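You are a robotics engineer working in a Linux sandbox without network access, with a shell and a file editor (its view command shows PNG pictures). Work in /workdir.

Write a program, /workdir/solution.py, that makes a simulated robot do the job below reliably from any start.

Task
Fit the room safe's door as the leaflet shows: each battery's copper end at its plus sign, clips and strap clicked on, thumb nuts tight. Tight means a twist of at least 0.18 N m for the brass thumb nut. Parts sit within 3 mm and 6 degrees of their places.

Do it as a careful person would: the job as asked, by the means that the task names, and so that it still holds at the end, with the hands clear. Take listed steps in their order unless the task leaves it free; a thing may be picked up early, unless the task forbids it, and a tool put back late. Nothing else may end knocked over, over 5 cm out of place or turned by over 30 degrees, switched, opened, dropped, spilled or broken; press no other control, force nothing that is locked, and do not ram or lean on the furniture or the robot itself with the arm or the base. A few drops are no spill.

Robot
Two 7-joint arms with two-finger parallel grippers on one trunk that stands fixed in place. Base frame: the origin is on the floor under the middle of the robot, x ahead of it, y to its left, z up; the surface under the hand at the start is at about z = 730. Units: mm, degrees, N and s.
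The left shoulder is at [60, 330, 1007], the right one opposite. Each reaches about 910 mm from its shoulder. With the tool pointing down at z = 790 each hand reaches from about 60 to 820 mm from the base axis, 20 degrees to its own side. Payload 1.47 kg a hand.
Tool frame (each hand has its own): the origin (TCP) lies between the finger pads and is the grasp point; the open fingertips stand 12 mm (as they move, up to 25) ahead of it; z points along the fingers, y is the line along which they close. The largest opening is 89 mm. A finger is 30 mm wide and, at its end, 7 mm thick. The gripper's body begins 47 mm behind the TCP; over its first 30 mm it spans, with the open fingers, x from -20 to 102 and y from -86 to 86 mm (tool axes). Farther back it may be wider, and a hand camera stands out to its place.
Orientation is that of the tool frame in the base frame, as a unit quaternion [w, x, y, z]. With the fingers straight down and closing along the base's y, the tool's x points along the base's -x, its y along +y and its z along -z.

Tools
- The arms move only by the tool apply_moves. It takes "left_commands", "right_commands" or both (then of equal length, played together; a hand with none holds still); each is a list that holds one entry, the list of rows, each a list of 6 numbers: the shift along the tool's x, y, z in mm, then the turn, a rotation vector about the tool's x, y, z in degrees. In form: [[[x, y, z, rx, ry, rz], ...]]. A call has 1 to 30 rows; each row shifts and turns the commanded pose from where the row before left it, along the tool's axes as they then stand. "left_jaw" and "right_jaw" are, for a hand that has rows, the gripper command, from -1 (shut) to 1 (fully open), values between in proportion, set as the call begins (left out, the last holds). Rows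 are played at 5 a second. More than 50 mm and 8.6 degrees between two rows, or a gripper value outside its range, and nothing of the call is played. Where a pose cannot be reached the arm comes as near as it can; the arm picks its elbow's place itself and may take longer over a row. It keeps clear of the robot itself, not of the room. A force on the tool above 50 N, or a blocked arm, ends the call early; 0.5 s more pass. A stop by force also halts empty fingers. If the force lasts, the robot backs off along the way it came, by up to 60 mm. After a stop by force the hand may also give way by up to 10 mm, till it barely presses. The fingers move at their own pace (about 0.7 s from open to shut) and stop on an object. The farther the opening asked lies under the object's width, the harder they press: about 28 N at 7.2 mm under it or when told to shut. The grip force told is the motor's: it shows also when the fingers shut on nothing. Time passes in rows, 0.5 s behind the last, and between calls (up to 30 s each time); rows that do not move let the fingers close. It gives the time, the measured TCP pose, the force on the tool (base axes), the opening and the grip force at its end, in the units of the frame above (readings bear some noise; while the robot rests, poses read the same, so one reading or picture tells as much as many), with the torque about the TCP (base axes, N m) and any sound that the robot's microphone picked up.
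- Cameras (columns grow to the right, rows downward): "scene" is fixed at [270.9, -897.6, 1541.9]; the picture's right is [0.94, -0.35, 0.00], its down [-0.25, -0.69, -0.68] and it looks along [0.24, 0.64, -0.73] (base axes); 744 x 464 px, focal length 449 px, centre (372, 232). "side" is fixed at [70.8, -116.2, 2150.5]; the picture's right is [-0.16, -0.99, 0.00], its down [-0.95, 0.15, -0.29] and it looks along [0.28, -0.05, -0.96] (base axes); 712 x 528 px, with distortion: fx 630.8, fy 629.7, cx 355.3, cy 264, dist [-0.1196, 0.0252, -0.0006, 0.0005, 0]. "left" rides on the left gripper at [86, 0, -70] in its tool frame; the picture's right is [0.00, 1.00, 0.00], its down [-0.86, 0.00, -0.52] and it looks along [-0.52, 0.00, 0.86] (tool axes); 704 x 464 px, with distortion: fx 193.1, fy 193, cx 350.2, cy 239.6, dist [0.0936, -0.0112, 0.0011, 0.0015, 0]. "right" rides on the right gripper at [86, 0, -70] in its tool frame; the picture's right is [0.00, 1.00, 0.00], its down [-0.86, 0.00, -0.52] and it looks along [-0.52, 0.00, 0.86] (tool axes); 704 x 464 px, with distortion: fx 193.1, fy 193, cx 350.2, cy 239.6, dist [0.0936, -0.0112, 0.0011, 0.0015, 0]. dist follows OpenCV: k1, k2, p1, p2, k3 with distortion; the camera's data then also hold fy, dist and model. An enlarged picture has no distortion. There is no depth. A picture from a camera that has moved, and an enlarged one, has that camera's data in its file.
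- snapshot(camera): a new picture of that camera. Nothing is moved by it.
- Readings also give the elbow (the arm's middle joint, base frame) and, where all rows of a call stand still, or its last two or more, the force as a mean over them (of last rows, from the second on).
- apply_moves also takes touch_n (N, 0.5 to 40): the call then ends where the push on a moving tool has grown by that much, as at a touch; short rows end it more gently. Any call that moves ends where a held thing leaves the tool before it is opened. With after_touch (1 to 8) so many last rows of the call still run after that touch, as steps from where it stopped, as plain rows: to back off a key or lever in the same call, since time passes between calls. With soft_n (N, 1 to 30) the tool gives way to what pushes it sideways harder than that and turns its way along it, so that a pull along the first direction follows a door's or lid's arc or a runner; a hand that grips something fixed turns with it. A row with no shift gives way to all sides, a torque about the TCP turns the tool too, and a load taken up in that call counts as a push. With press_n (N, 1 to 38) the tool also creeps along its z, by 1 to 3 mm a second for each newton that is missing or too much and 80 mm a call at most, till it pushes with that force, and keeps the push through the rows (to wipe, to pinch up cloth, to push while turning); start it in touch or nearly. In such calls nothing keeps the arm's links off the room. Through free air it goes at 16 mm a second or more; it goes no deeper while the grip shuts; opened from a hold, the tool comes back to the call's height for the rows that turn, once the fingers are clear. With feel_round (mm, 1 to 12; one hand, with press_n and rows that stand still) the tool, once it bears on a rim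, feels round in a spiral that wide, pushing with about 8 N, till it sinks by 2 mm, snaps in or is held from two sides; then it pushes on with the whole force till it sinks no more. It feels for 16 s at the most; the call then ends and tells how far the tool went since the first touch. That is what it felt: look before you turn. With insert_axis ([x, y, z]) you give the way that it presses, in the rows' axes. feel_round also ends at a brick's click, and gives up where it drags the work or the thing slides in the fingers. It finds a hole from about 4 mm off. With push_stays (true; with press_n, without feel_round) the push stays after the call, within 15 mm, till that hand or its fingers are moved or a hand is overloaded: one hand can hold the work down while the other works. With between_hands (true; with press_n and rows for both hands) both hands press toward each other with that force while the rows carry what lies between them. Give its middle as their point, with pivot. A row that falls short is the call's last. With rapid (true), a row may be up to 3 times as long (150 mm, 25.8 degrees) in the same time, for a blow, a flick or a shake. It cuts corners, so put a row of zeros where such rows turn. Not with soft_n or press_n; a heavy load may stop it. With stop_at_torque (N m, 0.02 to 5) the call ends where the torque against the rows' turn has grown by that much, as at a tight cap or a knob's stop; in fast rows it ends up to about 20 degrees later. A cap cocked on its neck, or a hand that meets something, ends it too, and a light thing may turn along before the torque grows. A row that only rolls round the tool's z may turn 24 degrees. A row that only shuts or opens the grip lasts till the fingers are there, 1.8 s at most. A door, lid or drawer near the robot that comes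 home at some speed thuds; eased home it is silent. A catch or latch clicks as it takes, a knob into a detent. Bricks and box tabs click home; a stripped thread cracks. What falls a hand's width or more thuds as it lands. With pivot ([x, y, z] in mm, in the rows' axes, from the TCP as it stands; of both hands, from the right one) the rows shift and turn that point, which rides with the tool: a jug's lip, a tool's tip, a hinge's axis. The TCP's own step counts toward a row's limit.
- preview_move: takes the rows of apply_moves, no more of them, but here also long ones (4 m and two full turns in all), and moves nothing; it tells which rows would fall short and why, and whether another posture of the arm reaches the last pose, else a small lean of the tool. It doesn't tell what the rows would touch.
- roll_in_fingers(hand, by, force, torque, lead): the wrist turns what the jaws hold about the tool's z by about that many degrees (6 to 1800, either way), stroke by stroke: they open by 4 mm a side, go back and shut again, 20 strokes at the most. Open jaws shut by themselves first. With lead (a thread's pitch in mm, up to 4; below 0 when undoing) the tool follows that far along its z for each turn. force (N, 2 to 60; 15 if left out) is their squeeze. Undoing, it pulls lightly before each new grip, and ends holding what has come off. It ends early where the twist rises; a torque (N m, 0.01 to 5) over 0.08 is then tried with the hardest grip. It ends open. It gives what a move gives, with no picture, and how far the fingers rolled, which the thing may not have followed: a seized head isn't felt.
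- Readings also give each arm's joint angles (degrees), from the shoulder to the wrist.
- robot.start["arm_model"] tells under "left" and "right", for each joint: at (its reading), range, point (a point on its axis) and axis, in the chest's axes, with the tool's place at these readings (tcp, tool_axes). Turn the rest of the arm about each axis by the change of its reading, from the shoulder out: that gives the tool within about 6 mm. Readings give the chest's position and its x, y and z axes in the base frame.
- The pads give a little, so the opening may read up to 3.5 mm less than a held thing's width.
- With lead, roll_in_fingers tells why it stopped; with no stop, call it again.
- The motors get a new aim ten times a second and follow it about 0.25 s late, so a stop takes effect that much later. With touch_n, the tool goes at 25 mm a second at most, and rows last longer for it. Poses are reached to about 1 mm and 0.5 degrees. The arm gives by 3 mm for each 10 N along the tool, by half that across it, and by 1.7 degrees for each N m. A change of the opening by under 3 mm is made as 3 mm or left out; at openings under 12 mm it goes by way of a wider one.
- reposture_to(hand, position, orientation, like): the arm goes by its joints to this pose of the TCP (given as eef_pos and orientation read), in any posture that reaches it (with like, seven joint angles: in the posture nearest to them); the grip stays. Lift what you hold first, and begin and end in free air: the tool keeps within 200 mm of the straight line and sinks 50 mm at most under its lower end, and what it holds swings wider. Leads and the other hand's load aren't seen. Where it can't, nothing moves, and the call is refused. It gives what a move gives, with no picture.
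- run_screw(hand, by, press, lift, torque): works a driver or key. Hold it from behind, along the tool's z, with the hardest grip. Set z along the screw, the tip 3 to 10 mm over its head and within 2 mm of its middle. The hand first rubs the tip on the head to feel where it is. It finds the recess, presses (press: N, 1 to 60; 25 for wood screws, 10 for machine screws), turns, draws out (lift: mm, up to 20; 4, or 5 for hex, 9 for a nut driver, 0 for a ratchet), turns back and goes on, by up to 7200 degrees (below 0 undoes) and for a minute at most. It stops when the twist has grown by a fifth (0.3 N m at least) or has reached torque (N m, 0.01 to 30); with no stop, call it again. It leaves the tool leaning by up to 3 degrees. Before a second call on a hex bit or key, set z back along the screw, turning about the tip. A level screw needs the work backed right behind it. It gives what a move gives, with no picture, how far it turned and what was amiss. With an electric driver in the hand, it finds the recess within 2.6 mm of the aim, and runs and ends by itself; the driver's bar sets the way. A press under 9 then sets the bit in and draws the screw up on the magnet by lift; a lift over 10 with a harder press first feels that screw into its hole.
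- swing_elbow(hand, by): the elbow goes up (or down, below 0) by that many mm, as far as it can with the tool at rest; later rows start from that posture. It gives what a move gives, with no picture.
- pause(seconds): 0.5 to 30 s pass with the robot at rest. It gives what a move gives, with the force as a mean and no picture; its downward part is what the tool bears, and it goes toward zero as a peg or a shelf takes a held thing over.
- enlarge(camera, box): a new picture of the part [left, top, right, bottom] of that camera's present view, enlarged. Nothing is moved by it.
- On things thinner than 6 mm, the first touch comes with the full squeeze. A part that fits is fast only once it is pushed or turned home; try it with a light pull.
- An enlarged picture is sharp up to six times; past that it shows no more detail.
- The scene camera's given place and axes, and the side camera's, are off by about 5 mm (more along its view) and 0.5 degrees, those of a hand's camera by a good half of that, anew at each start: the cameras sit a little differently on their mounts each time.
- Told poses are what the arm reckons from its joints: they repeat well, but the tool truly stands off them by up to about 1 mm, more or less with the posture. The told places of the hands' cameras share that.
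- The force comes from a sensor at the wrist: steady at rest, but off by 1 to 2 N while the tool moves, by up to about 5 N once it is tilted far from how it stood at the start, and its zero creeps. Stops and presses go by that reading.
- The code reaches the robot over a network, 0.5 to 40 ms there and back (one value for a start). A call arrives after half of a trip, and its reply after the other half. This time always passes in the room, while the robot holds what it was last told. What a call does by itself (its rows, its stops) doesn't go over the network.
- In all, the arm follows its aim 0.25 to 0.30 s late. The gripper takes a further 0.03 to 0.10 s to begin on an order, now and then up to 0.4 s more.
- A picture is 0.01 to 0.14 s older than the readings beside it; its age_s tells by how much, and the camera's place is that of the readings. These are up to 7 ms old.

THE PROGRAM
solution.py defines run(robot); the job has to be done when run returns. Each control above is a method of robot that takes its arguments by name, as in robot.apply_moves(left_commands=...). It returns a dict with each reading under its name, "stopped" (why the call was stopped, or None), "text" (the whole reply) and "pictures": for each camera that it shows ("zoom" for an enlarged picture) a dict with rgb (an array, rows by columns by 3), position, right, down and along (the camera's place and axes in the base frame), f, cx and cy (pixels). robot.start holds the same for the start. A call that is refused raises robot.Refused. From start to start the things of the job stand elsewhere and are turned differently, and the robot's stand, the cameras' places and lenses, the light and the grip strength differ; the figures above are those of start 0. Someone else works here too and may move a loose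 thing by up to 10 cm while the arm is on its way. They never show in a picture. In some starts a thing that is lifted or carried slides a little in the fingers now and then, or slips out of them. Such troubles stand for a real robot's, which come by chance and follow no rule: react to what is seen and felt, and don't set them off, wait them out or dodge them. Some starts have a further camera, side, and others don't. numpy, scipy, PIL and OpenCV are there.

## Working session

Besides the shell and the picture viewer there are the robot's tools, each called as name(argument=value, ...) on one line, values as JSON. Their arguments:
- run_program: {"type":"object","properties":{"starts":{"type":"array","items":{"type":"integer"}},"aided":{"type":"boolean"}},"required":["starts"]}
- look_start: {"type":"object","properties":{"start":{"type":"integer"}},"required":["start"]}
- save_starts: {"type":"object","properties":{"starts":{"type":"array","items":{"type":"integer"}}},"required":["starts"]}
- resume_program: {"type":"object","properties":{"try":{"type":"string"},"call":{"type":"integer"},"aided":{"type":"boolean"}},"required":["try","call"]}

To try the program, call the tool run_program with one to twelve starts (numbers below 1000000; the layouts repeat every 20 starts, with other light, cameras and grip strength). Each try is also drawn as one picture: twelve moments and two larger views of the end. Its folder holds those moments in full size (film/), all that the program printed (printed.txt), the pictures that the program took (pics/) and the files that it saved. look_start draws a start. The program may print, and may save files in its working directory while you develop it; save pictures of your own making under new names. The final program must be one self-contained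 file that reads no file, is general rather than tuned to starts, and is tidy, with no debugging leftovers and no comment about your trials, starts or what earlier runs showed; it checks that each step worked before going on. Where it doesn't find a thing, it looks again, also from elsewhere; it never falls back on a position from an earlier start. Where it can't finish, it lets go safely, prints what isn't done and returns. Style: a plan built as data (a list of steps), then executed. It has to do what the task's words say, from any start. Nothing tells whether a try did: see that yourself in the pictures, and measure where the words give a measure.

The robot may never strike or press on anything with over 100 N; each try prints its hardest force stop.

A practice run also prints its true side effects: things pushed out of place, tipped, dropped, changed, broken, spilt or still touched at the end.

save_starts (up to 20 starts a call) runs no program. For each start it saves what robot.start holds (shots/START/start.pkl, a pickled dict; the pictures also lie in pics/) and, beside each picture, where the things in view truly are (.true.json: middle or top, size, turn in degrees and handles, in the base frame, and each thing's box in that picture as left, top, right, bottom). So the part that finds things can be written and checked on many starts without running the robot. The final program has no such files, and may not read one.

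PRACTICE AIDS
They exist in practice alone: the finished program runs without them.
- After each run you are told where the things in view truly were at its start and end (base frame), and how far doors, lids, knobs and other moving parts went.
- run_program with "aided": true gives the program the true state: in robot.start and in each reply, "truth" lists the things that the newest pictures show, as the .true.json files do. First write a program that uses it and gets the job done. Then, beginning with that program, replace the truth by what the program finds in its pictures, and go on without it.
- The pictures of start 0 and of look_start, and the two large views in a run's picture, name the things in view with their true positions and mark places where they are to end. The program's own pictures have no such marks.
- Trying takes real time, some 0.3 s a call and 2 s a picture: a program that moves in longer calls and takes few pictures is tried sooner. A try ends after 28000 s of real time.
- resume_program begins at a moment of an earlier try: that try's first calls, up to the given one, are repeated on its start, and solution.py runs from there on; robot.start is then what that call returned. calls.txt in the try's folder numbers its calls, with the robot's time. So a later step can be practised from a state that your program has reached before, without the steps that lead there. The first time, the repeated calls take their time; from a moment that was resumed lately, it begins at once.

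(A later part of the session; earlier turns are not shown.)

```bash
cd /workdir && cat src/f_bench.py src/g_holds.py
```

```text
# ---------------------------------------------------------------- the table

def footprint(thing):
    return cv2.convexHull(carry(thing.frame, thing.kind.rough.hull)[:, :2].astype(np.float32))


def overlap(first, second):
    """Whether the core of either thing lies in the other's footprint."""
    def enters(thing, outline):
        rim = carry(thing.frame, thing.kind.rough.hull)[::5, :2]
        core = 0.6 * rim + 0.4 * rim.mean(0)
        return np.mean([cv2.pointPolygonTest(outline, p, False) > 0 for p in core.tolist()]) > 0.2

    return enters(first, footprint(second)) or enters(second, footprint(first))


class Bench:
    """What is known of the things on the table."""

    def __init__(self, wanted):
        self.wanted = wanted
        self.door = self.leaflet = self.rack = None
        self.loose = []
        self.fitted = {}  # By the steps that fitted them.
        self.ground = np.zeros((0, 1, 2), np.float32)

    def fixtures(self):
        return [thing for thing in (self.door, self.leaflet, self.rack) if thing]

    def solids(self, but=None):
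        things = [*self.fixtures(), *self.loose, *self.fitted.values()]
        return [thing.solid for thing in things if thing is not but]

    def near(self, point, radius, but=None):
        """The solids that may matter within a radius of a point."""
        return [(shape, frame) for shape, frame in self.solids(but)
                if shape.contains(carry(inverse(frame), [point]), radius)]

    def lacking(self):
        return self.wanted - Counter(thing.kind for thing in [*self.loose, *self.fitted.values()])

    def move_door(self, frame):
        change = frame @ inverse(self.door.frame)
        for thing in [self.door, *self.fitted.values()]:
            thing.frame = change @ thing.frame

    def find_fixtures(self, pictures):
        """Find the door and the leaflet, which faces the robot."""
        doors, leaflets = [], []
        for picture in pictures:
            overhead = Overhead(picture, 4)
            doors += overhead.recognise(DOOR, count=2)
            leaflets += overhead.recognise(LEAFLET, count=3, yaws=(-40, 40))
        door, leaflet = (max(found, key=lambda thing: thing.score, default=None) for found in (doors, leaflets))
        if door and door.score > 0.4:
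            self.door = self.door or door
            self.move_door(door.frame)
        if leaflet and leaflet.score > 0.4:
            self.leaflet = leaflet

    def review(self, pictures):
        """Forget the loose parts that the pictures show to be gone from their places."""
        for thing in list(self.loose):
            others = self.near(thing.middle, 150, thing)
            scores = [Overhead(picture, 2, others).judge(Thing(thing.kind, thing.frame), 5, 6).score
                      for picture in pictures if picture.shows(thing, others) > 0.9]
            if scores and max(scores) < 0.3:
                note("  gone", thing.kind.name, thing.middle, scores)  #dev
                self.loose.remove(thing)

    def find_parts(self, pictures, fallen=False):
        """Add what the pictures show of the parts that are lacking, and of the rack."""
        lacking, found = self.lacking() + Counter({RACK: self.rack is None}), []
        screens = [thing.solid for thing in (self.door, self.leaflet) if thing]
        for picture in pictures:
            overhead = Overhead(picture, 2, screens)
            for kind in lacking:
                for rest in kind.rests if fallen else kind.rests[:1]:
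                    found += [(thing, picture) for thing in overhead.recognise(kind, rest)]
        for thing, picture in sorted(found, key=lambda pair: (pair[0].kind is not RACK, -pair[0].score)):
            if thing.score < 0.3 or lacking[thing.kind] < 1:
                continue
            under = [other for other in self.fixtures() + self.loose if overlap(thing, other)]
            if under == [self.rack] and thing.kind is BATTERY:
                sight = picture.camera[:3, 3] - thing.frame[:3, 3]
                thing.frame = shifted(thing.frame, sight * (TABLE + 6 - thing.frame[2, 3]) / sight[2])
            elif under:
                continue
            lacking[thing.kind] -= 1
            if thing.kind is RACK:
                self.rack = thing
            else:
                self.loose.append(thing)
            self.ground = cv2.convexHull(np.vstack([self.ground, footprint(thing)]))

    def identify(self, kind, pictures, point, radius):
        """The likeliest pose of a part that may lie any way up near a point, or None."""
        others = self.near(point, radius + 150)
        overheads = [Overhead(picture, 1.5, others, point, radius) for picture in pictures]
        by_door = DOOR.shape.contains(carry(inverse(self.door.frame), [point]), radius)
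        found = [thing for overhead, rest, level in product(overheads, kind.rests, (0, 5, 13, 21, 29)[:1 + 4 * by_door])
                 for thing in overhead.search(kind, raised(rest, level), 2)]
        found = sorted(found, key=lambda thing: -thing.score)[:16]
        for thing in found:
            leeway = np.array((5, 5, 6, 15, 15, 12) if thing.perched else (4, 4, 1, 1, 1, 10))
            for share in (1, 0.4):
                thing.frame, _ = fit(kind.rough, thing.frame, pictures, leeway * share, others, pose(thing.middle))
            thing.score = np.mean([overhead.judge(Thing(kind, thing.frame), 1.5, 1).score for overhead in overheads])
        best = max(found, key=lambda thing: thing.score)
        note("  identify", kind.name, [(round(t.score, 2), t.middle.round(), round(t.tilt)) for t in sorted(found, key=lambda t: -t.score)[:4]])  #dev
        return best if best.score > 0.3 else None

    def free_spots(self, radius, but=None):
        """Places on the table, among the things seen there, with that much room round them."""
        outlines = [footprint(thing) for thing in self.fixtures() + self.loose if thing is not but]
        low, high = self.ground.min(0)[0], self.ground.max(0)[0]
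        return [(x, y) for x in np.arange(low[0], high[0], 20.0) for y in np.arange(low[1], high[1], 20.0)
                if cv2.pointPolygonTest(self.ground, (x, y), True) > 0.6 * radius
                and all(cv2.pointPolygonTest(outline, (x, y), True) < -radius for outline in outlines)]


# ---------------------------------------------------------------- choosing holds and ways

CRUISE = 60.0  # The hand and its load travel this high over the table.
RELEASE = 4.5  # The fingers open by this much to let go.
MOST_LEAN = 58.0
DETOUR = 12.0  # The cost of setting a part down on its way.


@dataclass(eq=False)
class Hold:
    """A way to hold a part: the tool's pose in the part's frame, and the opening."""
    kind: Kind
    tool: np.ndarray
    width: float
    cost: float
    centred: bool

    @property
    def lean(self):
        """How far the tool leans while the part is upright."""
        return float(slant(-self.tool[:3, 2]))

    @cached_property
    def possible(self):
        """Whether the hand meets the part with nothing but the pads."""
        part = [(self.kind.rough, np.eye(4))]
        return not (collides(fingers(self.width + 2, 14), self.tool, part, 0.2)
                    or collides(HAND_BODY, self.tool, part, 3))

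    @cached_property
    def release(self):
        """The part's most upright pose over z = 0 that the hand allows, and what it is short of."""
        axis = unit(righting(-self.tool[:3, 2]))
        for tilt in np.arange(max(0.0, self.lean - MOST_LEAN), self.lean + 5, 5):
            frame = self.kind.resting(pose(rotation=axis * tilt))
            drop = max(0.0, 1.5 - lowest(fingers(self.width, 8), frame @ self.tool))
            if drop < 8 and lowest(HAND_BODY, raised(frame, drop) @ self.tool) > 8:
                return raised(frame, drop), tilt + 4 * drop
        return np.eye(4), math.inf


@cache
def holds(kind):
    """All holds of a kind, and their tool poses and costs as arrays."""
    found = []
    for rank, grip in enumerate(kind.grips):
        for line, sense, lean in product(grip.lines, (1, -1), range(-180, 180, 10)):
            straight = -UP if abs(line[2]) < 1e-6 else np.cross(line, (1, 0, 0))
            ahead = turn(line * lean) @ straight
            tool = pose(grip.at)
            tool[:3, :3] = np.c_[np.cross(line * sense, ahead), line * sense, ahead]
            for (level, past), aside in product(enumerate(grip.past), (0, 8, -8)):
                offset = tool[:3, :3] @ (aside, 0, past - fingertip(grip.width))
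                found.append(Hold(kind, shifted(tool, offset), grip.width,
                                  6 * rank + 3 * level + abs(aside) / 2, aside == 0))
    return found, np.array([hold.tool for hold in found]), np.array([hold.cost for hold in found])


def alike(kind, frame):
    """The poses in which a thing looks as it does in this one."""
    period = kind.period or 30
    return [frame @ flat(0, 0, 0, turns * period) for turns in range(round(360 / period))]


def settled(kind, frame):
    """The pose in which a thing comes to stand upright on the table from this one."""
    middle = carry(frame, kind.middle)
    upright = pose(rotation=righting(frame[:3, 2])) @ shifted(frame, -frame[:3, 3])
    return shifted(kind.resting(upright), (*middle[:2], TABLE))


def backed(tool, distance):
    return shifted(tool, -tool[:3, 2] * distance)


def strain(arm, tools):
    """How awkward each of an array of tool poses is for an arm; infinite if out of the question."""
    lean, slack = slant(-tools[..., :3, 2]), arm.chain.slack(tools)
    twist = np.abs(arm.chain.wrist_turn(tools))
    cost = (lean / 2 + 30 * np.abs(tools[..., 2, 1]) + np.maximum(np.abs(slack - 255) - 195, 0) / 5
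            + np.maximum(twist / 60, (twist - 125) / 2))
    return np.where((lean > MOST_LEAN) | (twist > 152) | (slack < 0), np.inf, cost)


@dataclass(eq=False)
class Move:
    """A plan to take a part, with the fingers opened by play beyond it, to a pose."""
    arm: Arm
    part: Thing
    hold: Hold
    play: float
    goal: np.ndarray
    cost: float
    to_seat: bool


class Planner:
    """Chooses how to hold parts and which ways to go, clear of what is on the table."""

    def __init__(self, bench, arms):
        self.bench, self.arms = bench, arms

    def has_room(self, arm, tool, width, play, gap, but=None):
        """Whether an arm can bring its fingers to a pose, opened by play beyond a width."""
        shape, solids = fingers(width, play), self.bench.solids(but)
        return (lowest(shape, tool) > TABLE + min(gap, 1.0) and lowest(HAND_BODY, tool) > TABLE + 7
                and self.clears_leaflet(tool, width + play, 8)
                and not collides(shape, tool, solids, gap) and not collides(HAND_BODY, tool, solids, 5)
                and arm.reaches(tool, self.cruising(backed(tool, 28))))

    def clears_leaflet(self, tool, width, gap, load=None):
        leaflet = [thing.solid for thing in [self.bench.leaflet] if thing]
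        return not (collides(HAND_BODY, tool, leaflet, gap)
                    or collides(fingers(round(width)), tool, leaflet, gap - 4)
                    or load and collides(load.kind.rough, tool @ load.frame, leaflet, gap - 4))

    def play_to_take(self, arm, part, frame, hold):
        """How far beyond the part's width the fingers can open to take it; 0 if they can't."""
        best = 0
        for play, gap in ((5, 0.7), (9, 1.0), (14, 2.5)):
            if not (self.has_room(arm, frame @ hold.tool, hold.width, play, gap, part) and hold.possible):
                break
            best = play
        return best

    def cheapest(self, part, frame, further, suits, finish):
        """The cheapest Move of a part from a pose, or None.

        further(arm) bounds from below what each hold adds to the cost after the pick, suits(arm, hold)
        is a first sieve, and finish(arm, hold) gives the goal and what else it costs, or None.
        """
        all_holds, tools, own_costs = holds(part.kind)
        options, best = [], None
        for arm in self.arms:
            costs = own_costs + strain(arm, frame @ tools) + further(arm)
            options += [(costs[i], arm, all_holds[i]) for i in np.flatnonzero(np.isfinite(costs))]
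        for cost, arm, hold in sorted(options, key=lambda option: option[0]):
            if best and cost >= best.cost:
                break
            play = suits(arm, hold) and self.play_to_take(arm, part, frame, hold)
            ending = play and finish(arm, hold)
            if ending:
                move = Move(arm, part, hold, play, ending[0], cost + ending[1] + (14 - play) / 2, suits is finish)
                best = move if not best or move.cost < best.cost else best
        return best

    def direct(self, part, seat, most_lean):
        """A function that gives the best Move of a part from any pose to its seat, or None."""
        seats, tools = np.array(alike(part.kind, seat)), holds(part.kind)[1]

        @cache
        def further(arm):
            placing = 2 * strain(arm, seats[:, None] @ tools).min(0)
            return np.where(slant(-tools[:, :3, 2]) > most_lean + 0.1, np.inf, placing)

        @cache
        def finish(arm, hold):
            costs = strain(arm, seats @ hold.tool)
            for i in np.argsort(costs)[:np.isfinite(costs).sum() * (hold.centred or most_lean > 0)]:
                if self.has_room(arm, seats[i] @ hold.tool, hold.width, RELEASE, 0.3, part):
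                    return seats[i], 2 * (costs[i] - costs.min())
            return None

        return lambda frame: self.cheapest(part, frame, further, finish, finish)

    def ferry(self, part, direct):
        """The best Move that sets a part down so that a direct one can follow; or None."""
        lean, tries = slant(-holds(part.kind)[1][:, :3, 2]), iter(range(150))

        def suits(arm, hold):
            return hold.release[1] <= max(40, part.tilt - 55)

        def finish(arm, hold):
            rest, shortfall = hold.release
            for frame, _, _ in zip(self.places(arm, part, rest, hold.tool, hold.width), range(20), tries):
                follows = direct(settled(part.kind, frame))
                if follows:
                    return frame, DETOUR + follows.cost + 2 * (shortfall - max(hold.lean - MOST_LEAN, 0))
            return None

        return self.cheapest(part, part.frame, lambda arm: lean / 2 + 2 * np.maximum(lean - MOST_LEAN, 0),
                             suits, finish)

    def choose(self, parts, seat, most_lean):
        """The best next Move toward having one of some parts in a seat, or None."""
        directs = {part: self.direct(part, seat, most_lean) for part in parts}
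        moves = [move for part in parts if (move := directs[part](part.frame))]
        if all(move.cost > 2 * DETOUR for move in moves):
            moves += [move for part in parts if (move := self.ferry(part, directs[part]))]
        return min(moves, key=lambda move: move.cost, default=None)

    def places(self, arm, part, rest, tool, width):
        """Free poses on the table for a held part, handy ones first. The tool is in its frame."""
        spots = self.bench.free_spots(min(part.kind.size + 15, 35), part)
        frames = np.array([flat(x, y, TABLE, yaw) @ rest for x, y in spots for yaw in range(0, 360, 45)])
        stretch = np.linalg.norm(frames[:, :2, 3] - self.arms[-1].chain.shoulder[:2], axis=1)
        costs = (strain(arm, frames @ tool) + np.maximum(stretch - 600, 0) / 8
                 + np.linalg.norm(frames[:, :3, 3] - part.middle, axis=1) / 40)
        solids, tried = self.bench.solids(part), Counter()
        for i in np.argsort(costs)[:np.isfinite(costs).sum()]:
            patch = tuple(frames[i, :2, 3] // 60)
            if (tried[patch] < 2 and not collides(part.kind.rough, frames[i], solids, 15)
                    and self.clears_leaflet(frames[i] @ tool, width, 30)
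                    and self.has_room(arm, frames[i] @ tool, width, 10, 5, part)):
                tried[patch] += 1
                yield frames[i]

    def views(self, point, distance):
        """Arms and tool poses whose cameras look at a point from so far, the handiest first."""
        options = []
        for arm, yaw, pitch in product(self.arms, range(0, 360, 30), (-12, -28, 24)):
            tool = lens_pose(point + turn(lean_toward(yaw, pitch)) @ UP * distance, yaw, pitch)
            options.append((float(strain(arm, tool)) + 4 * arm.parked, arm, tool))
        for cost, arm, tool in sorted(options, key=lambda option: option[0]):
            if math.isfinite(cost) and self.has_room(arm, tool, 60, 0, 10):
                yield arm, tool

    @staticmethod
    def cruising(tool, load=None):
        """A pose, raised if need be till the hand and its load clear everything low."""
        low = min(lowest(fingers(20), tool), lowest(HAND_BODY, tool),
                  lowest(load.kind.rough, tool @ load.frame) if load else math.inf)
        return raised(tool, max(0.0, TABLE + CRUISE - low))

    def route(self, arm, goal):
        """Poses that lead to a goal: up, across (round the leaflet if need be) and down."""
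        first, last = self.cruising(arm.aim, arm.load), self.cruising(goal, arm.load)
        away, width = np.array([-1.0, 0, 0]), arm.read("width")
        for gap, (out, back) in product((20, 6, 0), sorted(product((0, 70, 150, 260), repeat=2), key=sum)):
            way = [first, shifted(first, away * out), shifted(last, away * back), last]
            legs = [tool for a, b in zip(way, way[1:]) for tool in arm.between(a, b, 25)]
            legs = [tool for tool in legs if not (np.allclose(tool, first) or np.allclose(tool, last))]
            if all(self.clears_leaflet(tool, width, gap, arm.load) and arm.reaches(tool) for tool in legs):
                way = [arm.aim, *way, goal]
                return [b for a, b in zip(way, way[1:]) if not np.allclose(a, b, atol=1e-3)] or [goal]
        raise Trouble("there is no free way")

    def park(self, arm):
        if not arm.parked:
            self.go_by_way(arm, arm.berth)

    def go_by_way(self, arm, goal, **options):
        """Follow a route. To and from the berth it leads high, over whatever stands next door."""
        if arm.parked or goal is arm.berth:
            low = goal if arm.parked else arm.aim
            high = raised(low, max(0.0, arm.berth[2, 3] - 120 - low[2, 3]))
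            if arm.reaches(high):
                arm.go(*self.route(arm, high), **options)
        arm.go(*self.route(arm, goal), step=36 if arm.load else 48, **options)

    def travel(self, arm, goal, **options):
        """Bring an arm to a pose through free air, with the other one out of its way."""
        for other in self.arms:
            if other is not arm:
                self.park(other)
        self.go_by_way(arm, goal, **options)
```

```bash
cd /workdir && cat src/h_look.py src/i_work.py
```

```text
# ---------------------------------------------------------------- looking

# Where the cameras look over the table from: arm, the camera's place, yaw and pitch.
SURVEYS = (
    ((0, (570, 150, 1190), 0, 19), (0, (450, 150, 1190), 0, 0), (1, (570, -600, 1190), 0, 19),
     (1, (450, -600, 1190), 0, 0), (1, (450, -230, 1190), 0, 0), (1, (570, -230, 1190), 0, 19)),
    ((0, (360, 230, 1170), 30, 0), (0, (620, 200, 1170), 0, 8), (0, (520, 20, 1170), -30, 0),
     (1, (370, -130, 1170), 30, 0), (1, (500, -400, 1170), 0, 0), (1, (640, -520, 1170), 0, 12),
     (1, (400, -720, 1170), -40, 0)))
SLOTS = (33, 11, -11, -33)


def outline_of(kind, frame):
    return carry(frame, kind.rough.hull[::5])


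def pad_frame(tool, width):
    """An upright frame between the fingertips, with its y along the line on which they close."""
    return flat(*carry(tool, (0, 0, fingertip(width) - 3)), heading(tool[:3, 1]) + 90)


class Lookout:
    """Takes the pictures that keep the bench up to date."""

    def __init__(self, bench, planner):
        self.bench, self.planner = bench, planner

    def survey(self, views, fallen=False):
        """Look over the whole table."""
        bench, pictures = self.bench, []
        for side, eye, yaw, pitch in views:
            arm = self.planner.arms[side]
            self.planner.travel(arm, lens_pose(eye, yaw, pitch), width=89)
            if not arm.calibrated:
                arm.calibrate()
                arm.set_width(89)
            pictures.append(arm.look())
        bench.find_fixtures(pictures)
        bench.review(pictures)
        bench.find_parts(pictures, fallen)
        note("survey", [(t.kind.name, t.middle[:2].round(), round(t.score, 2)) for t in bench.fixtures() + bench.loose])  #dev

    def pictures_of(self, point, radius, count):
        """Pictures of all that is within a radius of a point, each from another direction."""
        sights, hand = [], None
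        rim = point + np.array([bearing(angle) for angle in range(0, 360, 45)]) * radius
        for arm, tool in self.planner.views(point, max(190, 1.9 * radius)):
            sight = unit(point - carry(tool, CAMERA_IN_TOOL[:3, 3]))
            if hand in (None, arm) and all(sight @ other < 0.85 for other in sights):
                self.planner.travel(arm, tool, width=89)
                hand, sights = arm, sights + [sight]
                yield arm.look_at(rim, 0)
                if len(sights) == count:
                    return
        if not sights:
            raise Trouble("there is no place to look from")

    def search(self, kind, point, radius):
        """Look for a part within a radius of a point, however it may lie."""
        point = np.array([*point[:2], TABLE + 12])
        pictures = list(self.pictures_of(point, radius + kind.size, 2))
        record("search", pictures, kind, pose(point), radius)  #dev
        self.bench.review(pictures)
        return self.bench.identify(kind, pictures, point, radius)

    def find(self, kind, point):
        """Find a part that isn't known to lie anywhere: near a point first, then all over."""
        bench = self.bench

        def guesses():
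            guess = point is not None and self.search(kind, point, 115)
            if guess:
                yield guess.middle
            for views in SURVEYS:
                self.survey(views, fallen=True)
                for thing in [thing for thing in bench.loose if thing.kind is kind]:
                    bench.loose.remove(thing)
                    yield thing.middle
                for x in (-75, 75):
                    guess = self.search(kind, carry(bench.door.frame, (x, 0, 0)), 100)
                    if guess:
                        yield guess.middle

        for place in guesses():
            part = self.search(kind, place, 20)
            if part:
                bench.loose.append(part)
                return part
        raise Lost(f"no {kind.name} is to be found")

    def see_door(self, picture, shift=2.0, others=()):
        """Fit the door to a near picture, most exactly where the camera looks."""
        bench = self.bench
        middle = picture.on_table(np.array(picture.rgb.shape[1::-1]) / 2)
        others = [*bench.solids(bench.door), *others]
        frame, score = fit(DOOR.shape, bench.door.frame, [picture], (shift, shift, 1.5, 0.3, 0.3, shift / 4),
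                           others, pose(middle))
        note("  door", round(score, 2), (inverse(bench.door.frame) @ frame)[:3, 3], turn_of(inverse(bench.door.frame) @ frame), frame[2, 3].round(2))  #dev
        record("door", [picture], DOOR, frame)  #dev
        if score < 0.35:
            raise DoorMoved("the door isn't where it was")
        bench.move_door(turned_about(middle, righting(frame[:3, 2]), frame))

    def read_plus_signs(self):
        """For each battery slot, the yaw in the door's frame that points to its yellow plus."""
        yellow = Counter()
        for picture in self.pictures_of(carry(self.bench.door.frame, (-100, 0, 8)), 65, 3):
            self.see_door(picture, 7)
            for slot, side in product(SLOTS, (1, -1)):
                patch = [(-110 + side * x, slot + y, 7.4)
                         for x in np.arange(13, 20, 0.4) for y in np.arange(-2.6, 2.7, 0.4)]
                colours = np.log(sample(picture.rgb, picture.project(carry(self.bench.door.frame, patch))) + 8.0)
                yellow[slot] += side * np.percentile(colours[:, 0] - colours[:, 2], 90)
            note("  plus", dict(yellow))  #dev
            if all(abs(yellow[slot]) > 0.3 for slot in SLOTS):
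                return {slot: 0 if yellow[slot] > 0 else 180 for slot in SLOTS}
        raise Trouble("the plus signs can't be read")

    def see_part(self, arm, part):
        """Look from near at a part that is about to be taken, and note exactly where it lies."""
        kind, others = part.kind, self.bench.near(part.middle, 120, part)
        picture = arm.look_at(outline_of(kind, part.frame), 22)
        spin = 7 if kind.period > 90 or part.tilt > 10 else 0
        leeway = (3, 3, 1.5, 3, 3, spin) if part.perched else (7, 7, 0.8, 0.3, 0.3, spin)
        start = part.frame  #dev
        part.frame, part.score = fit(kind.rough, part.frame, [picture], leeway, others, pose(part.middle))
        if kind.rough is not kind.shape:
            part.frame, part.score = fit(kind.shape, part.frame, [picture],
                                         (1, 1, 0.8, 0.3, 0.3, kind.period / 2), others)
        note("  see", kind.name, round(part.score, 2), (inverse(start) @ part.frame)[:3, 3], turn_of(inverse(start) @ part.frame))  #dev
        record("see", [picture], kind, part.frame)  #dev
        if part.score < 0.42:
            raise Trouble(f"the {kind.name} isn't where it was")

    def see_grip(self, arm, part):
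        """Note how a part sits in the fingers that have just closed on it."""
        kind = part.kind
        picture = arm.look_at(outline_of(kind, part.frame), 8)
        pads = pad_frame(picture.tool, arm.grip)
        tilting = 6 if part.perched or part.tilt > 10 else 0.5
        frame, score = fit(kind.shape, part.frame, [picture], (1, 3, 0.8, tilting, tilting, min(4, kind.period)),
                           self.bench.near(part.middle, 100), pads)
        note("  held", round(score, 2), "moved", (inverse(pads) @ frame)[:3, 3] - (inverse(pads) @ part.frame)[:3, 3], turn_of(inverse(part.frame) @ frame))  #dev
        record("held", [picture], kind, frame)  #dev
        if score < 0.38:
            raise Trouble(f"the {kind.name} doesn't sit in the fingers as it should")
        arm.load = Thing(kind, inverse(picture.tool) @ frame, score)

    def see_load(self, arm, margin):
        """Note how the load sits now; gives the picture, and whether it still sits square."""
        load = arm.load
        picture = arm.look_at(outline_of(load.kind, arm.measured() @ load.frame), margin)
        frame = picture.tool @ load.frame
        # The freer a fit, the better it has to be to count: it is steady, has sagged or has tilted.
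        steady, sagged, tilted = (
            fit(load.kind.shape, frame, [picture], leeway, pivot=pad_frame(picture.tool, arm.grip))
            for leeway in ((0.3,) * 6, (0.5, 0.3, 7, 0.3, 0.5, min(6, load.kind.period)), (7, 1, 7, 2, 16, 3)))
        choice = np.argmax((steady[1], sagged[1] - 0.12, tilted[1] - 0.28))
        seen, score = ((frame, steady[1]), sagged, tilted)[choice]
        load.frame = inverse(picture.tool) @ seen
        note("  load", round(steady[1], 2), round(sagged[1], 2), round(tilted[1], 2), choice, (inverse(frame) @ seen)[:3, 3], turn_of(inverse(frame) @ seen), arm.read("width"))  #dev
        record("load", [picture], load.kind, seen)  #dev
        return picture, choice < 2 and score > 0.35

    def is_seated(self, picture, kind, seat):
        """Whether a picture shows a part in its seat, which is given in the door's frame."""
        bench = self.bench
        self.see_door(picture, 3, [(kind.rough, bench.door.frame @ seat)])
        seat = bench.door.frame @ seat
        frame, score = fit(kind.shape, seat, [picture], (2, 2, 3, 3, 3, min(5, kind.period / 2)), bench.solids())
        off = inverse(seat) @ frame
        note("  seated", round(score, 2), off[:3, 3], turn_of(off))  #dev
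        record("seated", [picture], kind, frame)  #dev
        return score > 0.4 and in_place(kind, off)


def in_place(kind, off):
    """Whether a part that is so far off its seat is near enough."""
    spin = wrap(heading(off[:3, 0]), kind.period) if kind.period > 90 else 0
    return np.linalg.norm(carry(off, kind.middle) - kind.middle) < 2.7 and math.hypot(slant(off[:3, 2]), spin) < 5.5


# ---------------------------------------------------------------- the work

@dataclass(frozen=True)
class Step:
    """One part to fit."""
    name: str
    kind: Kind
    seat: tuple  # x, y, z and yaw in the door's frame. With no yaw, the plus sign tells it.
    lead: float  # So far over its seat the part may first meet something.
    finish: str = "rest"
    stand: float = 0.0  # So far over its seat it stands when it is to be finished.


PLAN = [
    Step("first locking bar", BAR, (113.5, 48, 9, 0), 18.5),
    Step("second locking bar", BAR, (113.5, -48, 9, 0), 18.5),
    Step("first clip", CLIP, (123, 48, 17.8, 0), 10, "click"),
    Step("second clip", CLIP, (123, -48, 17.8, 0), 10, "click"),
    Step("yoke", YOKE, (71.6, 0, 27, 0), 12.5),
    Step("key barrel", BARREL, (-52, 72, 5, 0), 9),
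    Step("motor", MOTOR, (-8.8, 34, 5, 0), 5),
    Step("small gear", SMALL_GEAR, (20, -33, 7, 6), 18),
    Step("large gear", LARGE_GEAR, (20, 4, 7.6, 0), 17.5),
    Step("circuit board", BOARD, (-34, -50, 11, 0), 7),
    *(Step(f"battery {n}", BATTERY, (-110, slot, 7.4, None), 9.5, "drop", 4.4)
      for n, slot in enumerate(SLOTS, 1)),
    Step("battery strap", STRAP, (-110, 0, 13.6, 0), 9, "click", 1.0),
    Step("gear bridge", BRIDGE, (20, 0, 27, 0), 13.5),
    Step("first thumb nut", NUT, (20, 72, 31, 0), 9.5, "screw", 6.4),
    Step("second thumb nut", NUT, (20, -72, 31, 0), 9.5, "screw", 6.4),
]
LEAN_TO_FINISH = {"rest": 40, "drop": 30, "click": 10, "screw": 0}
TIGHT = 0.3  # N m
ATTEMPTS = 7


class Fitter:
    """Carries out a plan, with whichever hand suits each part."""

    def __init__(self, robot, plan):
        self.plan = plan
        self.arms = [Arm(robot, "left"), Arm(robot, "right")]
        self.bench = Bench(Counter(step.kind for step in plan))
        self.planner = Planner(self.bench, self.arms)
        self.lookout = Lookout(self.bench, self.planner)
        self.plus = None
        self.last_seen = None  # Where the part in work was when its exact pose was lost.
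        self.finished = set()  # Steps whose part was let go in its seat.
        self.door_known = False

    def seat_of(self, step):
        """A step's seat in the door's frame."""
        x, y, z, yaw = step.seat
        return flat(x, y, z, self.plus[y] if yaw is None else yaw)

    # Taking and leaving

    def take(self, move):
        arm, part, hold = move.arm, move.part, move.hold
        self.bench.loose.remove(part)
        self.last_seen = part.middle
        hover = self.planner.cruising(backed(part.frame @ hold.tool, 28))
        self.planner.travel(arm, hover, width=hold.width + move.play)
        arm.lift_elbow()
        self.lookout.see_part(arm, part)
        tool = part.frame @ hold.tool
        arm.go(backed(tool, 28))
        if arm.move(tool, step=5, touch_n=6) and np.linalg.norm(arm.aim[:3, 3] - tool[:3, 3]) > 2:
            raise Trouble(f"the fingers met something on their way to the {part.kind.name}")
        arm.grip = hold.width
        arm.set_width(hold.width - 10)
        note("  grip", hold.width, move.play, arm.read("width"), arm.read("grip_force"), arm.read("contact_force"), arm.read("joint angles"))  #dev
        if not arm.holding or arm.read("width") > hold.width + 2.5:
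            raise Trouble(f"the fingers didn't close on the {part.kind.name}")
        self.lookout.see_grip(arm, part)

    def lift(self, arm):
        """Lift the load gently out of what it may be caught in; tells whether it came free."""
        return not arm.move(raised(arm.aim, 20), step=3, touch_n=12)

    def let_go(self, arm, play):
        """Open the fingers by play and draw them clear."""
        arm.load, self.last_seen = None, carry(arm.measured(), (0, 0, 20))
        arm.set_width(max(arm.read("width"), arm.grip) + play)
        self.draw_back(arm)

    def draw_back(self, arm):
        back = backed(arm.aim, 28)
        arm.go(back, self.planner.cruising(back), step=20)

    def set_down(self, arm, frame):
        """Leave the load on the table at a pose; tells whether the place was free."""
        kind, tool = arm.load.kind, frame @ inverse(arm.load.frame)
        rests = slant(frame[:3, 2]) < 1 and lowest(kind.rough, frame) < TABLE + 0.5
        self.planner.travel(arm, raised(tool, 32))
        if not arm.move(raised(tool, 8), step=5, touch_n=5):
            arm.move(raised(tool, -5 * rests), step=1.5, touch_n=3)
        if not arm.holding:
            raise Trouble(f"the {kind.name} has slipped out")
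        if arm.aim[2, 3] > tool[2, 3] + 8:
            return False
        self.let_go(arm, 8)
        if rests:
            self.bench.loose.append(Thing(kind, frame))
            self.last_seen = None
        return True

    def free_hand(self, arm):
        """After a trouble: set down what the hand still holds, and get it clear."""
        if arm.load and arm.holding and (arm.aim[2, 3] > TABLE + 110 or self.lift(arm)):
            kind = arm.load.kind
            arm.go(self.planner.cruising(arm.aim, arm.load))
            self.lookout.see_load(arm, 15)
            hold = Hold(kind, inverse(arm.load.frame), arm.grip, 0, False)
            part = Thing(kind, arm.aim @ arm.load.frame)
            for frame in islice(self.planner.places(arm, part, hold.release[0], hold.tool, arm.grip), 0, 12, 3):
                if self.set_down(arm, frame):
                    return
            raise Trouble(f"there is no place for the {kind.name}")
        if arm.load or lowest(fingers(20), arm.aim) < TABLE + CRUISE - 10:
            self.let_go(arm, 6 * (arm.read("width") < arm.grip + 3))

    # Fitting

    def line_up(self, arm, step, seat):
        """Bring the load exactly over a seat, given in the door's frame, by pictures of both."""
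        def over(height):
            return raised(self.bench.door.frame @ seat, height) @ inverse(arm.load.frame)

        self.planner.travel(arm, self.planner.cruising(over(step.lead + 10), arm.load))
        for looks in range(4):
            picture, square = self.lookout.see_load(arm, 25)
            if not square:
                raise Trouble(f"the {step.kind.name} has slid in the fingers")
            self.lookout.see_door(picture, 2 if looks else 4, [(step.kind.rough, picture.tool @ arm.load.frame)])
            goal = over(step.lead + 4)
            miss = np.abs(outline_of(step.kind, goal @ arm.load.frame)
                          - outline_of(step.kind, picture.tool @ arm.load.frame)).max()
            note("  line", round(miss, 2))  #dev
            arm.go(goal, step=25)
            if looks and miss < 2:
                return
        raise Trouble(f"the {step.kind.name} won't line up")

    def lower(self, arm, step, seat):
        """Lower the load into its seat, feeling for it if it meets a rim; tells whether it is in."""
        tool = raised(self.bench.door.frame @ seat, step.stand) @ inverse(arm.load.frame)
        inside = tool[2, 3] + np.clip(0.55 * (step.lead - step.stand), 1.8, 4.0)
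        arm.heard = ""
        arm.move(raised(tool, 0 if step.finish == "drop" else -4), step=2, touch_n=6)
        note("  down", arm.measured()[:3, 3] - tool[:3, 3], arm.read("contact_force"), arm.heard)  #dev
        if arm.holding and arm.measured()[2, 3] > inside:
            arm.feel_round(3, 10)
            note("  felt", arm.measured()[:3, 3] - tool[:3, 3], arm.read("contact_force"), [l for l in arm.reading["text"].splitlines() if not l.startswith(("left", "right", "chest"))])  #dev
        if not arm.holding:
            raise Trouble(f"the {step.kind.name} has slipped out")
        return arm.measured()[2, 3] < inside

    def click(self, arm, step):
        """Push harder and harder till the part snaps on; then try it with a light pull."""
        bottom = raised(arm.aim, -14)
        for force in (12, 15, 18, 21, 24, 28):
            if "snap" not in arm.heard:
                arm.move(bottom, step=1, touch_n=force)
                note("  push", force, arm.measured()[:3, 3] - bottom[:3, 3] - (0, 0, 14), arm.read("contact_force"), arm.heard)  #dev
        here = arm.aim  #dev
        fast = arm.move(raised(arm.aim, 5), step=0.5, touch_n=3.5)
        note("  pull", fast, arm.measured()[:3, 3] - here[:3, 3], arm.read("contact_force"), arm.heard)  #dev
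        if not (fast and arm.holding):
            raise Trouble(f"the {step.kind.name} didn't click on")

    def screw(self, arm, step):
        """Run a nut down its stud till the twist has risen to tight."""
        arm.load, wrist, stopped = None, arm.read("joint angles")[6], None
        for _ in range(5):
            if not stopped:
                stopped = arm.call("roll_in_fingers", hand=arm.name, by=1800, force=15, torque=TIGHT, lead=1.0)
                note("  roll", stopped, arm.reading.get("fingers rolled"), arm.read("eef_pos"), arm.read("joint angles"), arm.heard)  #dev
        arm.roll(wrist - arm.read("joint angles")[6])
        if "torque" not in (stopped or ""):
            raise Trouble(f"the {step.kind.name} didn't get tight ({stopped or 'it goes on turning'})")

    def insert(self, move, step):
        """Take a part to its seat, fasten it and let it go."""
        arm, door = move.arm, self.bench.door
        seat = inverse(door.frame) @ raised(move.goal, -step.stand)
        begun = move.part.perched and apart(move.part.frame, move.goal) < 2.5 and move.part.tilt < 6
        self.take(move)
        if begun:
            seat = min(alike(step.kind, seat), key=lambda frame: np.linalg.norm(door.frame @ frame - move.part.frame))
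        elif move.part.perched and not self.lift(arm):
            raise Trouble(f"the {step.kind.name} is caught")
        if not (begun and self.lower(arm, step, seat)):
            for _ in range(3):
                self.line_up(arm, step, seat)
                if self.lower(arm, step, seat):
                    break
                if not self.lift(arm):
                    raise Trouble(f"the {step.kind.name} is caught")
            else:
                raise Trouble(f"the {step.kind.name} doesn't go in")
        if step.finish in ("click", "screw"):
            getattr(self, step.finish)(arm, step)
        self.finished.add(step)
        self.let_go(arm, 0 if step.finish == "screw" else RELEASE - 1)
        picture = arm.look_at(outline_of(step.kind, door.frame @ seat), 25)
        if not self.lookout.is_seated(picture, step.kind, seat):
            raise Trouble(f"the {step.kind.name} doesn't look seated")
        self.tick_off(step)

    def tick_off(self, step):
        self.bench.fitted[step] = Thing(step.kind, self.bench.door.frame @ self.seat_of(step))
        self.last_seen = None

    # Keeping track

    def find_door(self):
        """Look over the table till the door and the leaflet are found, and read the plus signs."""
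        bench = self.bench
        for views in SURVEYS:
            self.lookout.survey(views)
            if bench.door and bench.leaflet and (self.plus or not bench.lacking()):
                break
        if not (bench.door and bench.leaflet):
            raise Lost("the door and the leaflet aren't both to be found")
        self.plus = self.plus or self.lookout.read_plus_signs()
        self.door_known = True

    def looks_seated(self, step):
        seat = self.seat_of(step)
        middle = carry(self.bench.door.frame @ seat, step.kind.middle)
        return any(self.lookout.is_seated(picture, step.kind, seat)
                   for picture in self.lookout.pictures_of(middle, step.kind.size + 25, 2))

    def carry_out(self, step):
        """Get a step done, from whatever state an earlier attempt has left."""
        bench = self.bench
        for arm in self.arms:
            self.free_hand(arm)
        if not self.door_known:
            self.find_door()
        if step in self.finished and self.looks_seated(step):
            return self.tick_off(step)
        self.finished.discard(step)
        for _ in range(5):
            parts = [part for part in bench.loose if part.kind is step.kind]
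            if self.last_seen is not None or not parts:
                parts, self.last_seen = [self.lookout.find(step.kind, self.last_seen)], None
            seat = raised(bench.door.frame @ self.seat_of(step), step.stand)
            move = self.planner.choose(parts, seat, LEAN_TO_FINISH[step.finish])
            if not move:
                self.last_seen = parts[0].middle
                bench.loose.remove(parts[0])
                raise Trouble(f"there is no way to take the {step.kind.name}")
            note(" direct" if move.to_seat else " ferry", move.arm.name, move.hold.width, round(move.hold.lean), move.play, round(move.cost, 1), move.goal[:3, 3], slant(move.goal[:3, 2]))  #dev
            if move.to_seat:
                return self.insert(move, step)
            self.ferry(move)
        raise Trouble(f"the {step.kind.name} won't come to lie so that it can be fitted")

    def ferry(self, move):
        """Take a part and set it down where, or how, it is better to take."""
        arm = move.arm
        self.take(move)
        if move.part.perched and not self.lift(arm):
            raise Trouble(f"the {move.part.kind.name} is caught")
        self.planner.travel(arm, self.planner.cruising(move.goal @ inverse(arm.load.frame), arm.load))
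        self.lookout.see_load(arm, 15)
        if not self.set_down(arm, move.goal):
            raise Trouble(f"something lies where the {move.part.kind.name} was to go")

    def work(self):
        """Do the steps in their order; returns those that aren't done."""
        for arm in self.arms:
            arm.go(raised(arm.aim, max(0.0, arm.berth[2, 3] - arm.aim[2, 3])))
            arm.reposture(arm.berth)
        troubles = Counter()
        while (left := [step for step in self.plan if step not in self.bench.fitted]) and troubles[left[0]] < ATTEMPTS:
            try:
                note("STEP", left[0].name, max(arm.reading["time"] for arm in self.arms))  #dev
                self.carry_out(left[0])
            except Trouble as trouble:
                print(f"{left[0].name}: {trouble}")
                troubles[left[0]] += ATTEMPTS // 2 + 1 if isinstance(trouble, Lost) else 1
                self.door_known &= not isinstance(trouble, DoorMoved)
        return left

    def withdraw(self):
        for arm in self.arms:
            try:
                self.free_hand(arm)
                self.planner.park(arm)
            except Trouble as trouble:
                print(f"The {arm.name} hand isn't parked: {trouble}")


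def run(robot):
    fitter = Fitter(robot, PLAN)
    left = fitter.work()
    fitter.withdraw()
    print("Not done: " + ", ".join(step.name for step in left) if left else "The safe's door is fitted.")
```

```bash
cd /workdir && cat x_dev.py x_drop.py rep.py dev.py hv.py
```

```text
import pickle, traceback, time
LOG=[]; NPIC=[0]
np.set_printoptions(precision=2,suppress=True,linewidth=200,legacy='1.25')
def note(*w): print(*w)
def record(tag,pictures,kind,frame,radius=0):
    B=FITTER[0].bench
    LOG.append(dict(tag=tag,n=pictures[0].n,ns=[p.n for p in pictures],kind=kind.name,frame=frame.copy(),radius=radius,things=[(t.kind.name,t.frame.copy()) for t in B.fixtures()+B.loose],fitted=[(s.name,t.frame.copy()) for s,t in B.fitted.items()]))
    pickle.dump(LOG,open('log.pkl','wb'))
def look(self,box=Arm.CLEAR_VIEW):
    data=self.robot.enlarge(camera=self.name, box=[int(side) for side in box])["pictures"]["zoom"]
    p=Picture(data, self.mount, [fingers(round(self.read("width")))]); NPIC[0]+=1; p.n=NPIC[0]; p.w=self.read('width')
    d={k:v for k,v in data.items() if k!='rgb'}; d.update(mount=self.mount,width=p.w,hand=self.name,aim=self.aim,jpg=cv2.imencode('.png',data['rgb'])[1]); pickle.dump(d,open(f'p{p.n}.pkl','wb'))
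    print('  [p%d]'%p.n,end='')
    return p
Arm.look=look
FITTER=[]
_init=Fitter.__init__
def init(self,*a): _init(self,*a); FITTER[:]=[self]
Fitter.__init__=init
_run=run
def run(robot):
    try: _run(robot)
    except Exception: print(traceback.format_exc())
    print('\n'*1500)
import random
RNG=random.Random(); DROPPED=Counter(); TRUTH=[[]]
PDROP,PDOOR=0.5,0.4
_gbw=Planner.go_by_way
def gbw(self,arm,goal,**o):
    f=FITTER[0]; step=[s for s in f.plan if s not in f.bench.fitted][:1]
    if arm.load and step and not DROPPED[step[0]]:
        DROPPED[step[0]]=1
        if RNG.random()<PDROP:
            way=self.route(arm,goal); poses=[t for a,b in zip([arm.aim,*way],way) for t in arm.between(a,b,36)]
            k=len(poses)-1 if RNG.random()<PDOOR else RNG.randrange(0,len(poses))
            if k: arm.play(poses[:k])
            print('DROP',arm.load.kind.name,'at',(inverse(f.bench.door.frame)@arm.aim@arm.load.frame)[:3,3])
            arm.play(poses[k:k+2],width=arm.grip+5); arm.set_width(arm.grip-10)
            raise Trouble('practice drop')
    _gbw(self,arm,goal,**o)
Planner.go_by_way=gbw
_find=Lookout.find
def find(self,kind,point):
    try: part=_find(self,kind,point); print('FOUND',kind.name,round(part.score,2),part.middle,'tilt',round(part.tilt),'door',(inverse(self.bench.door.frame)@pose(part.middle))[:3,3]); return part
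    finally:
        nm={'clip':'guide clip','motor':'worm motor','battery':'double-a battery'}.get(kind.name,kind.name)
        t=FITTER[0].arms[0].robot.enlarge(camera='scene',box=[0,0,744,464]).get('truth') or []
        if isinstance(t,dict): t=t.get('things',[])
        print('TRUE',[(x['centre'],x.get('size')) for x in t if x['name']==nm])
Lookout.find=find
_work=Fitter.work
def work(self):
    RNG.seed(int(sum(self.arms[0].read('eef_pos'))*10+self.arms[0].lens['f']*100))
    while True:
        left=_work(self)
        if not left: return left
        print('GIVE UP',left[0].name)
        try:
            for a in self.arms: self.free_hand(a)
        except Trouble as t: print(t)
        self.bench.fitted[left[0]]=Thing(left[0].kind,flat(3000,0,0)); self.last_seen=None
        self.bench.wanted[left[0].kind]-=0
        try:
            for a in self.arms: self.planner.park(a)
        except Trouble as t: print(t)
Fitter.work=work
import sys,re,glob
for d in sorted(glob.glob(f'runs/{sys.argv[1]}_start*'),key=lambda s:int(s.split('start')[1])):
    if len(sys.argv)>2 and d.split('start')[1] not in sys.argv[2:]: continue
    print('==',d); step=''
    for l in open(d+'/printed.txt'):
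        l=re.sub(r'\s*\[p\d+\]','',l.rstrip()).strip()
        if not l: continue
        w=l.split()[0]; v=[float(x) for x in re.findall(r'-?\d+\.?\d*(?:e-?\d+)?',l)]
        bad=False
        if w=='STEP': step=l[5:]
        elif w=='down': bad=abs(v[2])>1.5 or max(map(abs,v[:2]))>1.3
        elif w=='seated': bad=v[0]<0.52 or max(map(abs,v[1:4]))>1.3 or max(map(abs,v[4:6]))>2.5
        elif w=='door': bad=v[0]<0.5 or max(map(abs,v[1:3]))>2.2
        elif w=='see': bad=v[0]<0.55 or max(map(abs,v[1:3]))>5.5
        elif w=='held': bad=v[0]<0.5 or max(map(abs,v[1:4]))>2.2
        elif w=='load': bad=max(v[:2])<0.5 or max(map(abs,v[2:5]))>0.8 or max(map(abs,v[5:8]))>1.5
        elif w=='grip': bad=abs(v[2]-v[0])>2
        elif w=='pull': bad='snap' not in l or 'None' in l
        elif w=='direct': bad=v[1]>25 or v[2]<9
        elif w in('push','roll','line','plus','elbow','survey'): pass
        else: bad=True
        if bad: print('  ',step[:24].ljust(24),l[:230])
import glob,pickle,sys,os
_src=open('/workdir/src/head.py').read()+''.join(open(f).read() for f in sorted(glob.glob('/workdir/src/[a-z]_*.py')))
exec(compile(_src,'/workdir/solution.py','exec'))
np.set_printoptions(precision=2,suppress=True,linewidth=170)
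def ld(f): return pickle.load(open(f if f.endswith('.pkl') else f+'.pkl','rb'))
def ortho(pic,frame,xr,yr,z,s=4,grid=10):
    xs=np.arange(xr[0],xr[1],1/s); ys=np.arange(yr[1],yr[0],-1/s)
    X,Y=np.meshgrid(xs,ys); P=carry(frame,np.dstack([X,Y,X*0+z]))
    im=sample(pic.rgb,pic.project(P))[:,:,::-1].copy()
    im=(255*(im/255.)**0.7).astype(np.uint8); o=im.copy()
    for x in range(-(-xr[0]//grid)*grid,xr[1],grid):
        u=int((x-xr[0])*s); cv2.line(o,(u,0),(u,im.shape[0]),(0,255,255) if x%50 else (0,0,255),1)
    for y in range(-(-yr[0]//grid)*grid,yr[1],grid):
        v=int((yr[1]-y)*s); cv2.line(o,(0,v),(im.shape[1],v),(0,255,255) if y%50 else (0,0,255),1)
    im=cv2.addWeighted(im,.75,o,.25,0)
    for x in range(-(-xr[0]//grid)*grid,xr[1],grid): cv2.putText(im,str(x),(int((x-xr[0])*s)-8,10),0,.33,(255,255,255),1)
    for y in range(-(-yr[0]//grid)*grid,yr[1],grid): cv2.putText(im,str(y),(0,int((yr[1]-y)*s)+3),0,.33,(255,255,255),1)
    return im
def overlay(pic,items,k=1,gamma=.7,im=None):
    if im is None: im=cv2.resize((255*(pic.rgb[:,:,::-1]/255.)**gamma).astype(np.uint8),None,fx=k,fy=k,interpolation=cv2.INTER_CUBIC)
    for i,it in enumerate(items):
        P,T,W=pic.contour(it[0],it[1],it[2] if len(it)>2 else ())
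        for u,v in (pic.project(P)+.5)*k-.5: cv2.circle(im,(int(u*16),int(v*16)),12,[(0,0,255),(255,0,255),(0,255,0),(255,255,0)][i%4],-1,cv2.LINE_AA,4)
    return im
def tile(ims,cols,out='/workdir/tmp/m.png',labels=None):
    H=max(i.shape[0] for i in ims); W=max(i.shape[1] for i in ims); rows=-(-len(ims)//cols)
    M=np.zeros((rows*H,cols*W,3),np.uint8)
    for k,im in enumerate(ims):
        M[k//cols*H:k//cols*H+im.shape[0],k%cols*W:k%cols*W+im.shape[1]]=im
        if labels: cv2.putText(M,str(labels[k]),(k%cols*W+3,k//cols*H+14),0,.45,(0,255,255),1)
    cv2.imwrite(out,M)
KN={k.name:k for k in list(globals().values()) if isinstance(k,Kind)}
def getpic(run,n,screens=True):
    d=ld(f'{run}/p{n}.pkl'); d['rgb']=cv2.imdecode(d['jpg'],-1)
    if d.get('bgr'): d['rgb']=d['rgb'][:,:,::-1].copy()
    p=Picture(d,d['mount'],[fingers(round(d['width']))] if screens else []); p.w=d['width']; p.n=n; return p
def show(run,sel,cols=2,k=1,raw=False):
    L=ld(f'{run}/log.pkl'); ims=[]; lab=[]
    for i in sel:
        e=L[i]; p=getpic(run,e['n']); im=overlay(p,[] if raw else [(KN[e['kind']].shape,e['frame'])]); ims.append(cv2.resize(im,None,fx=k,fy=k,interpolation=cv2.INTER_AREA)); lab.append(f"{i} {e['tag']} {e['kind']} p{e['n']}")
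    tile(ims,cols,labels=lab)
def note(*w): print(*w)
def record(*a): pass
from dev import *
def pairs(run):
    L=ld(run+'/log.pkl'); out=[]; cur=None
    for e in L:
        if e['tag']=='held': cur=[e]; out.append(cur)
        elif e['tag']=='load' and cur is not None: cur.append(e)
    return out
def warp(p,ref):
    K=lambda q:np.array([[q.focal,0,q.centre[0]],[0,q.focal,q.centre[1]],[0,0,1]])
    R=(inverse(inverse(ref.tool)@ref.camera)@(inverse(p.tool)@p.camera))[:3,:3]
    return cv2.warpPerspective(p.rgb,K(ref)@R@inverse(K(p)),ref.rgb.shape[1::-1],flags=cv2.INTER_CUBIC)
def strip(run,g,k=1):
    P=[getpic(run,e['n']) for e in g]; ims=[]
    sh=KN[g[0]['kind']].shape; pts=P[0].project(carry(g[0]['frame'],sh.hull)); x0,y0=np.maximum(pts.min(0)-30,0).astype(int); x1,y1=(pts.max(0)+30).astype(int)
    for p in P[:5]:
        im=warp(p,P[0]); im=(255*(im[:,:,::-1]/255.)**.7).astype(np.uint8); im=cv2.resize(im,None,fx=2,fy=2,interpolation=cv2.INTER_CUBIC)
        im=overlay(P[0],[(sh,g[0]['frame'])],k=2,im=im)[2*y0:2*y1,2*x0:2*x1]; ims.append(cv2.resize(im,None,fx=k/2,fy=k/2,interpolation=cv2.INTER_AREA))
    return ims
if __name__=='__main__':
    ims=[];lab=[]
    for a in sys.argv[3:]:
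        r,i=a.split(':'); run='runs/%s_start%s'%tuple(r.split('/')); g=pairs(run)[int(i)]; s=strip(run,g,float(sys.argv[2])); ims+=s; lab+=[f"{a} p{e['n']}" for e in g[:5]]
    tile(ims,int(sys.argv[1]),labels=lab)
```

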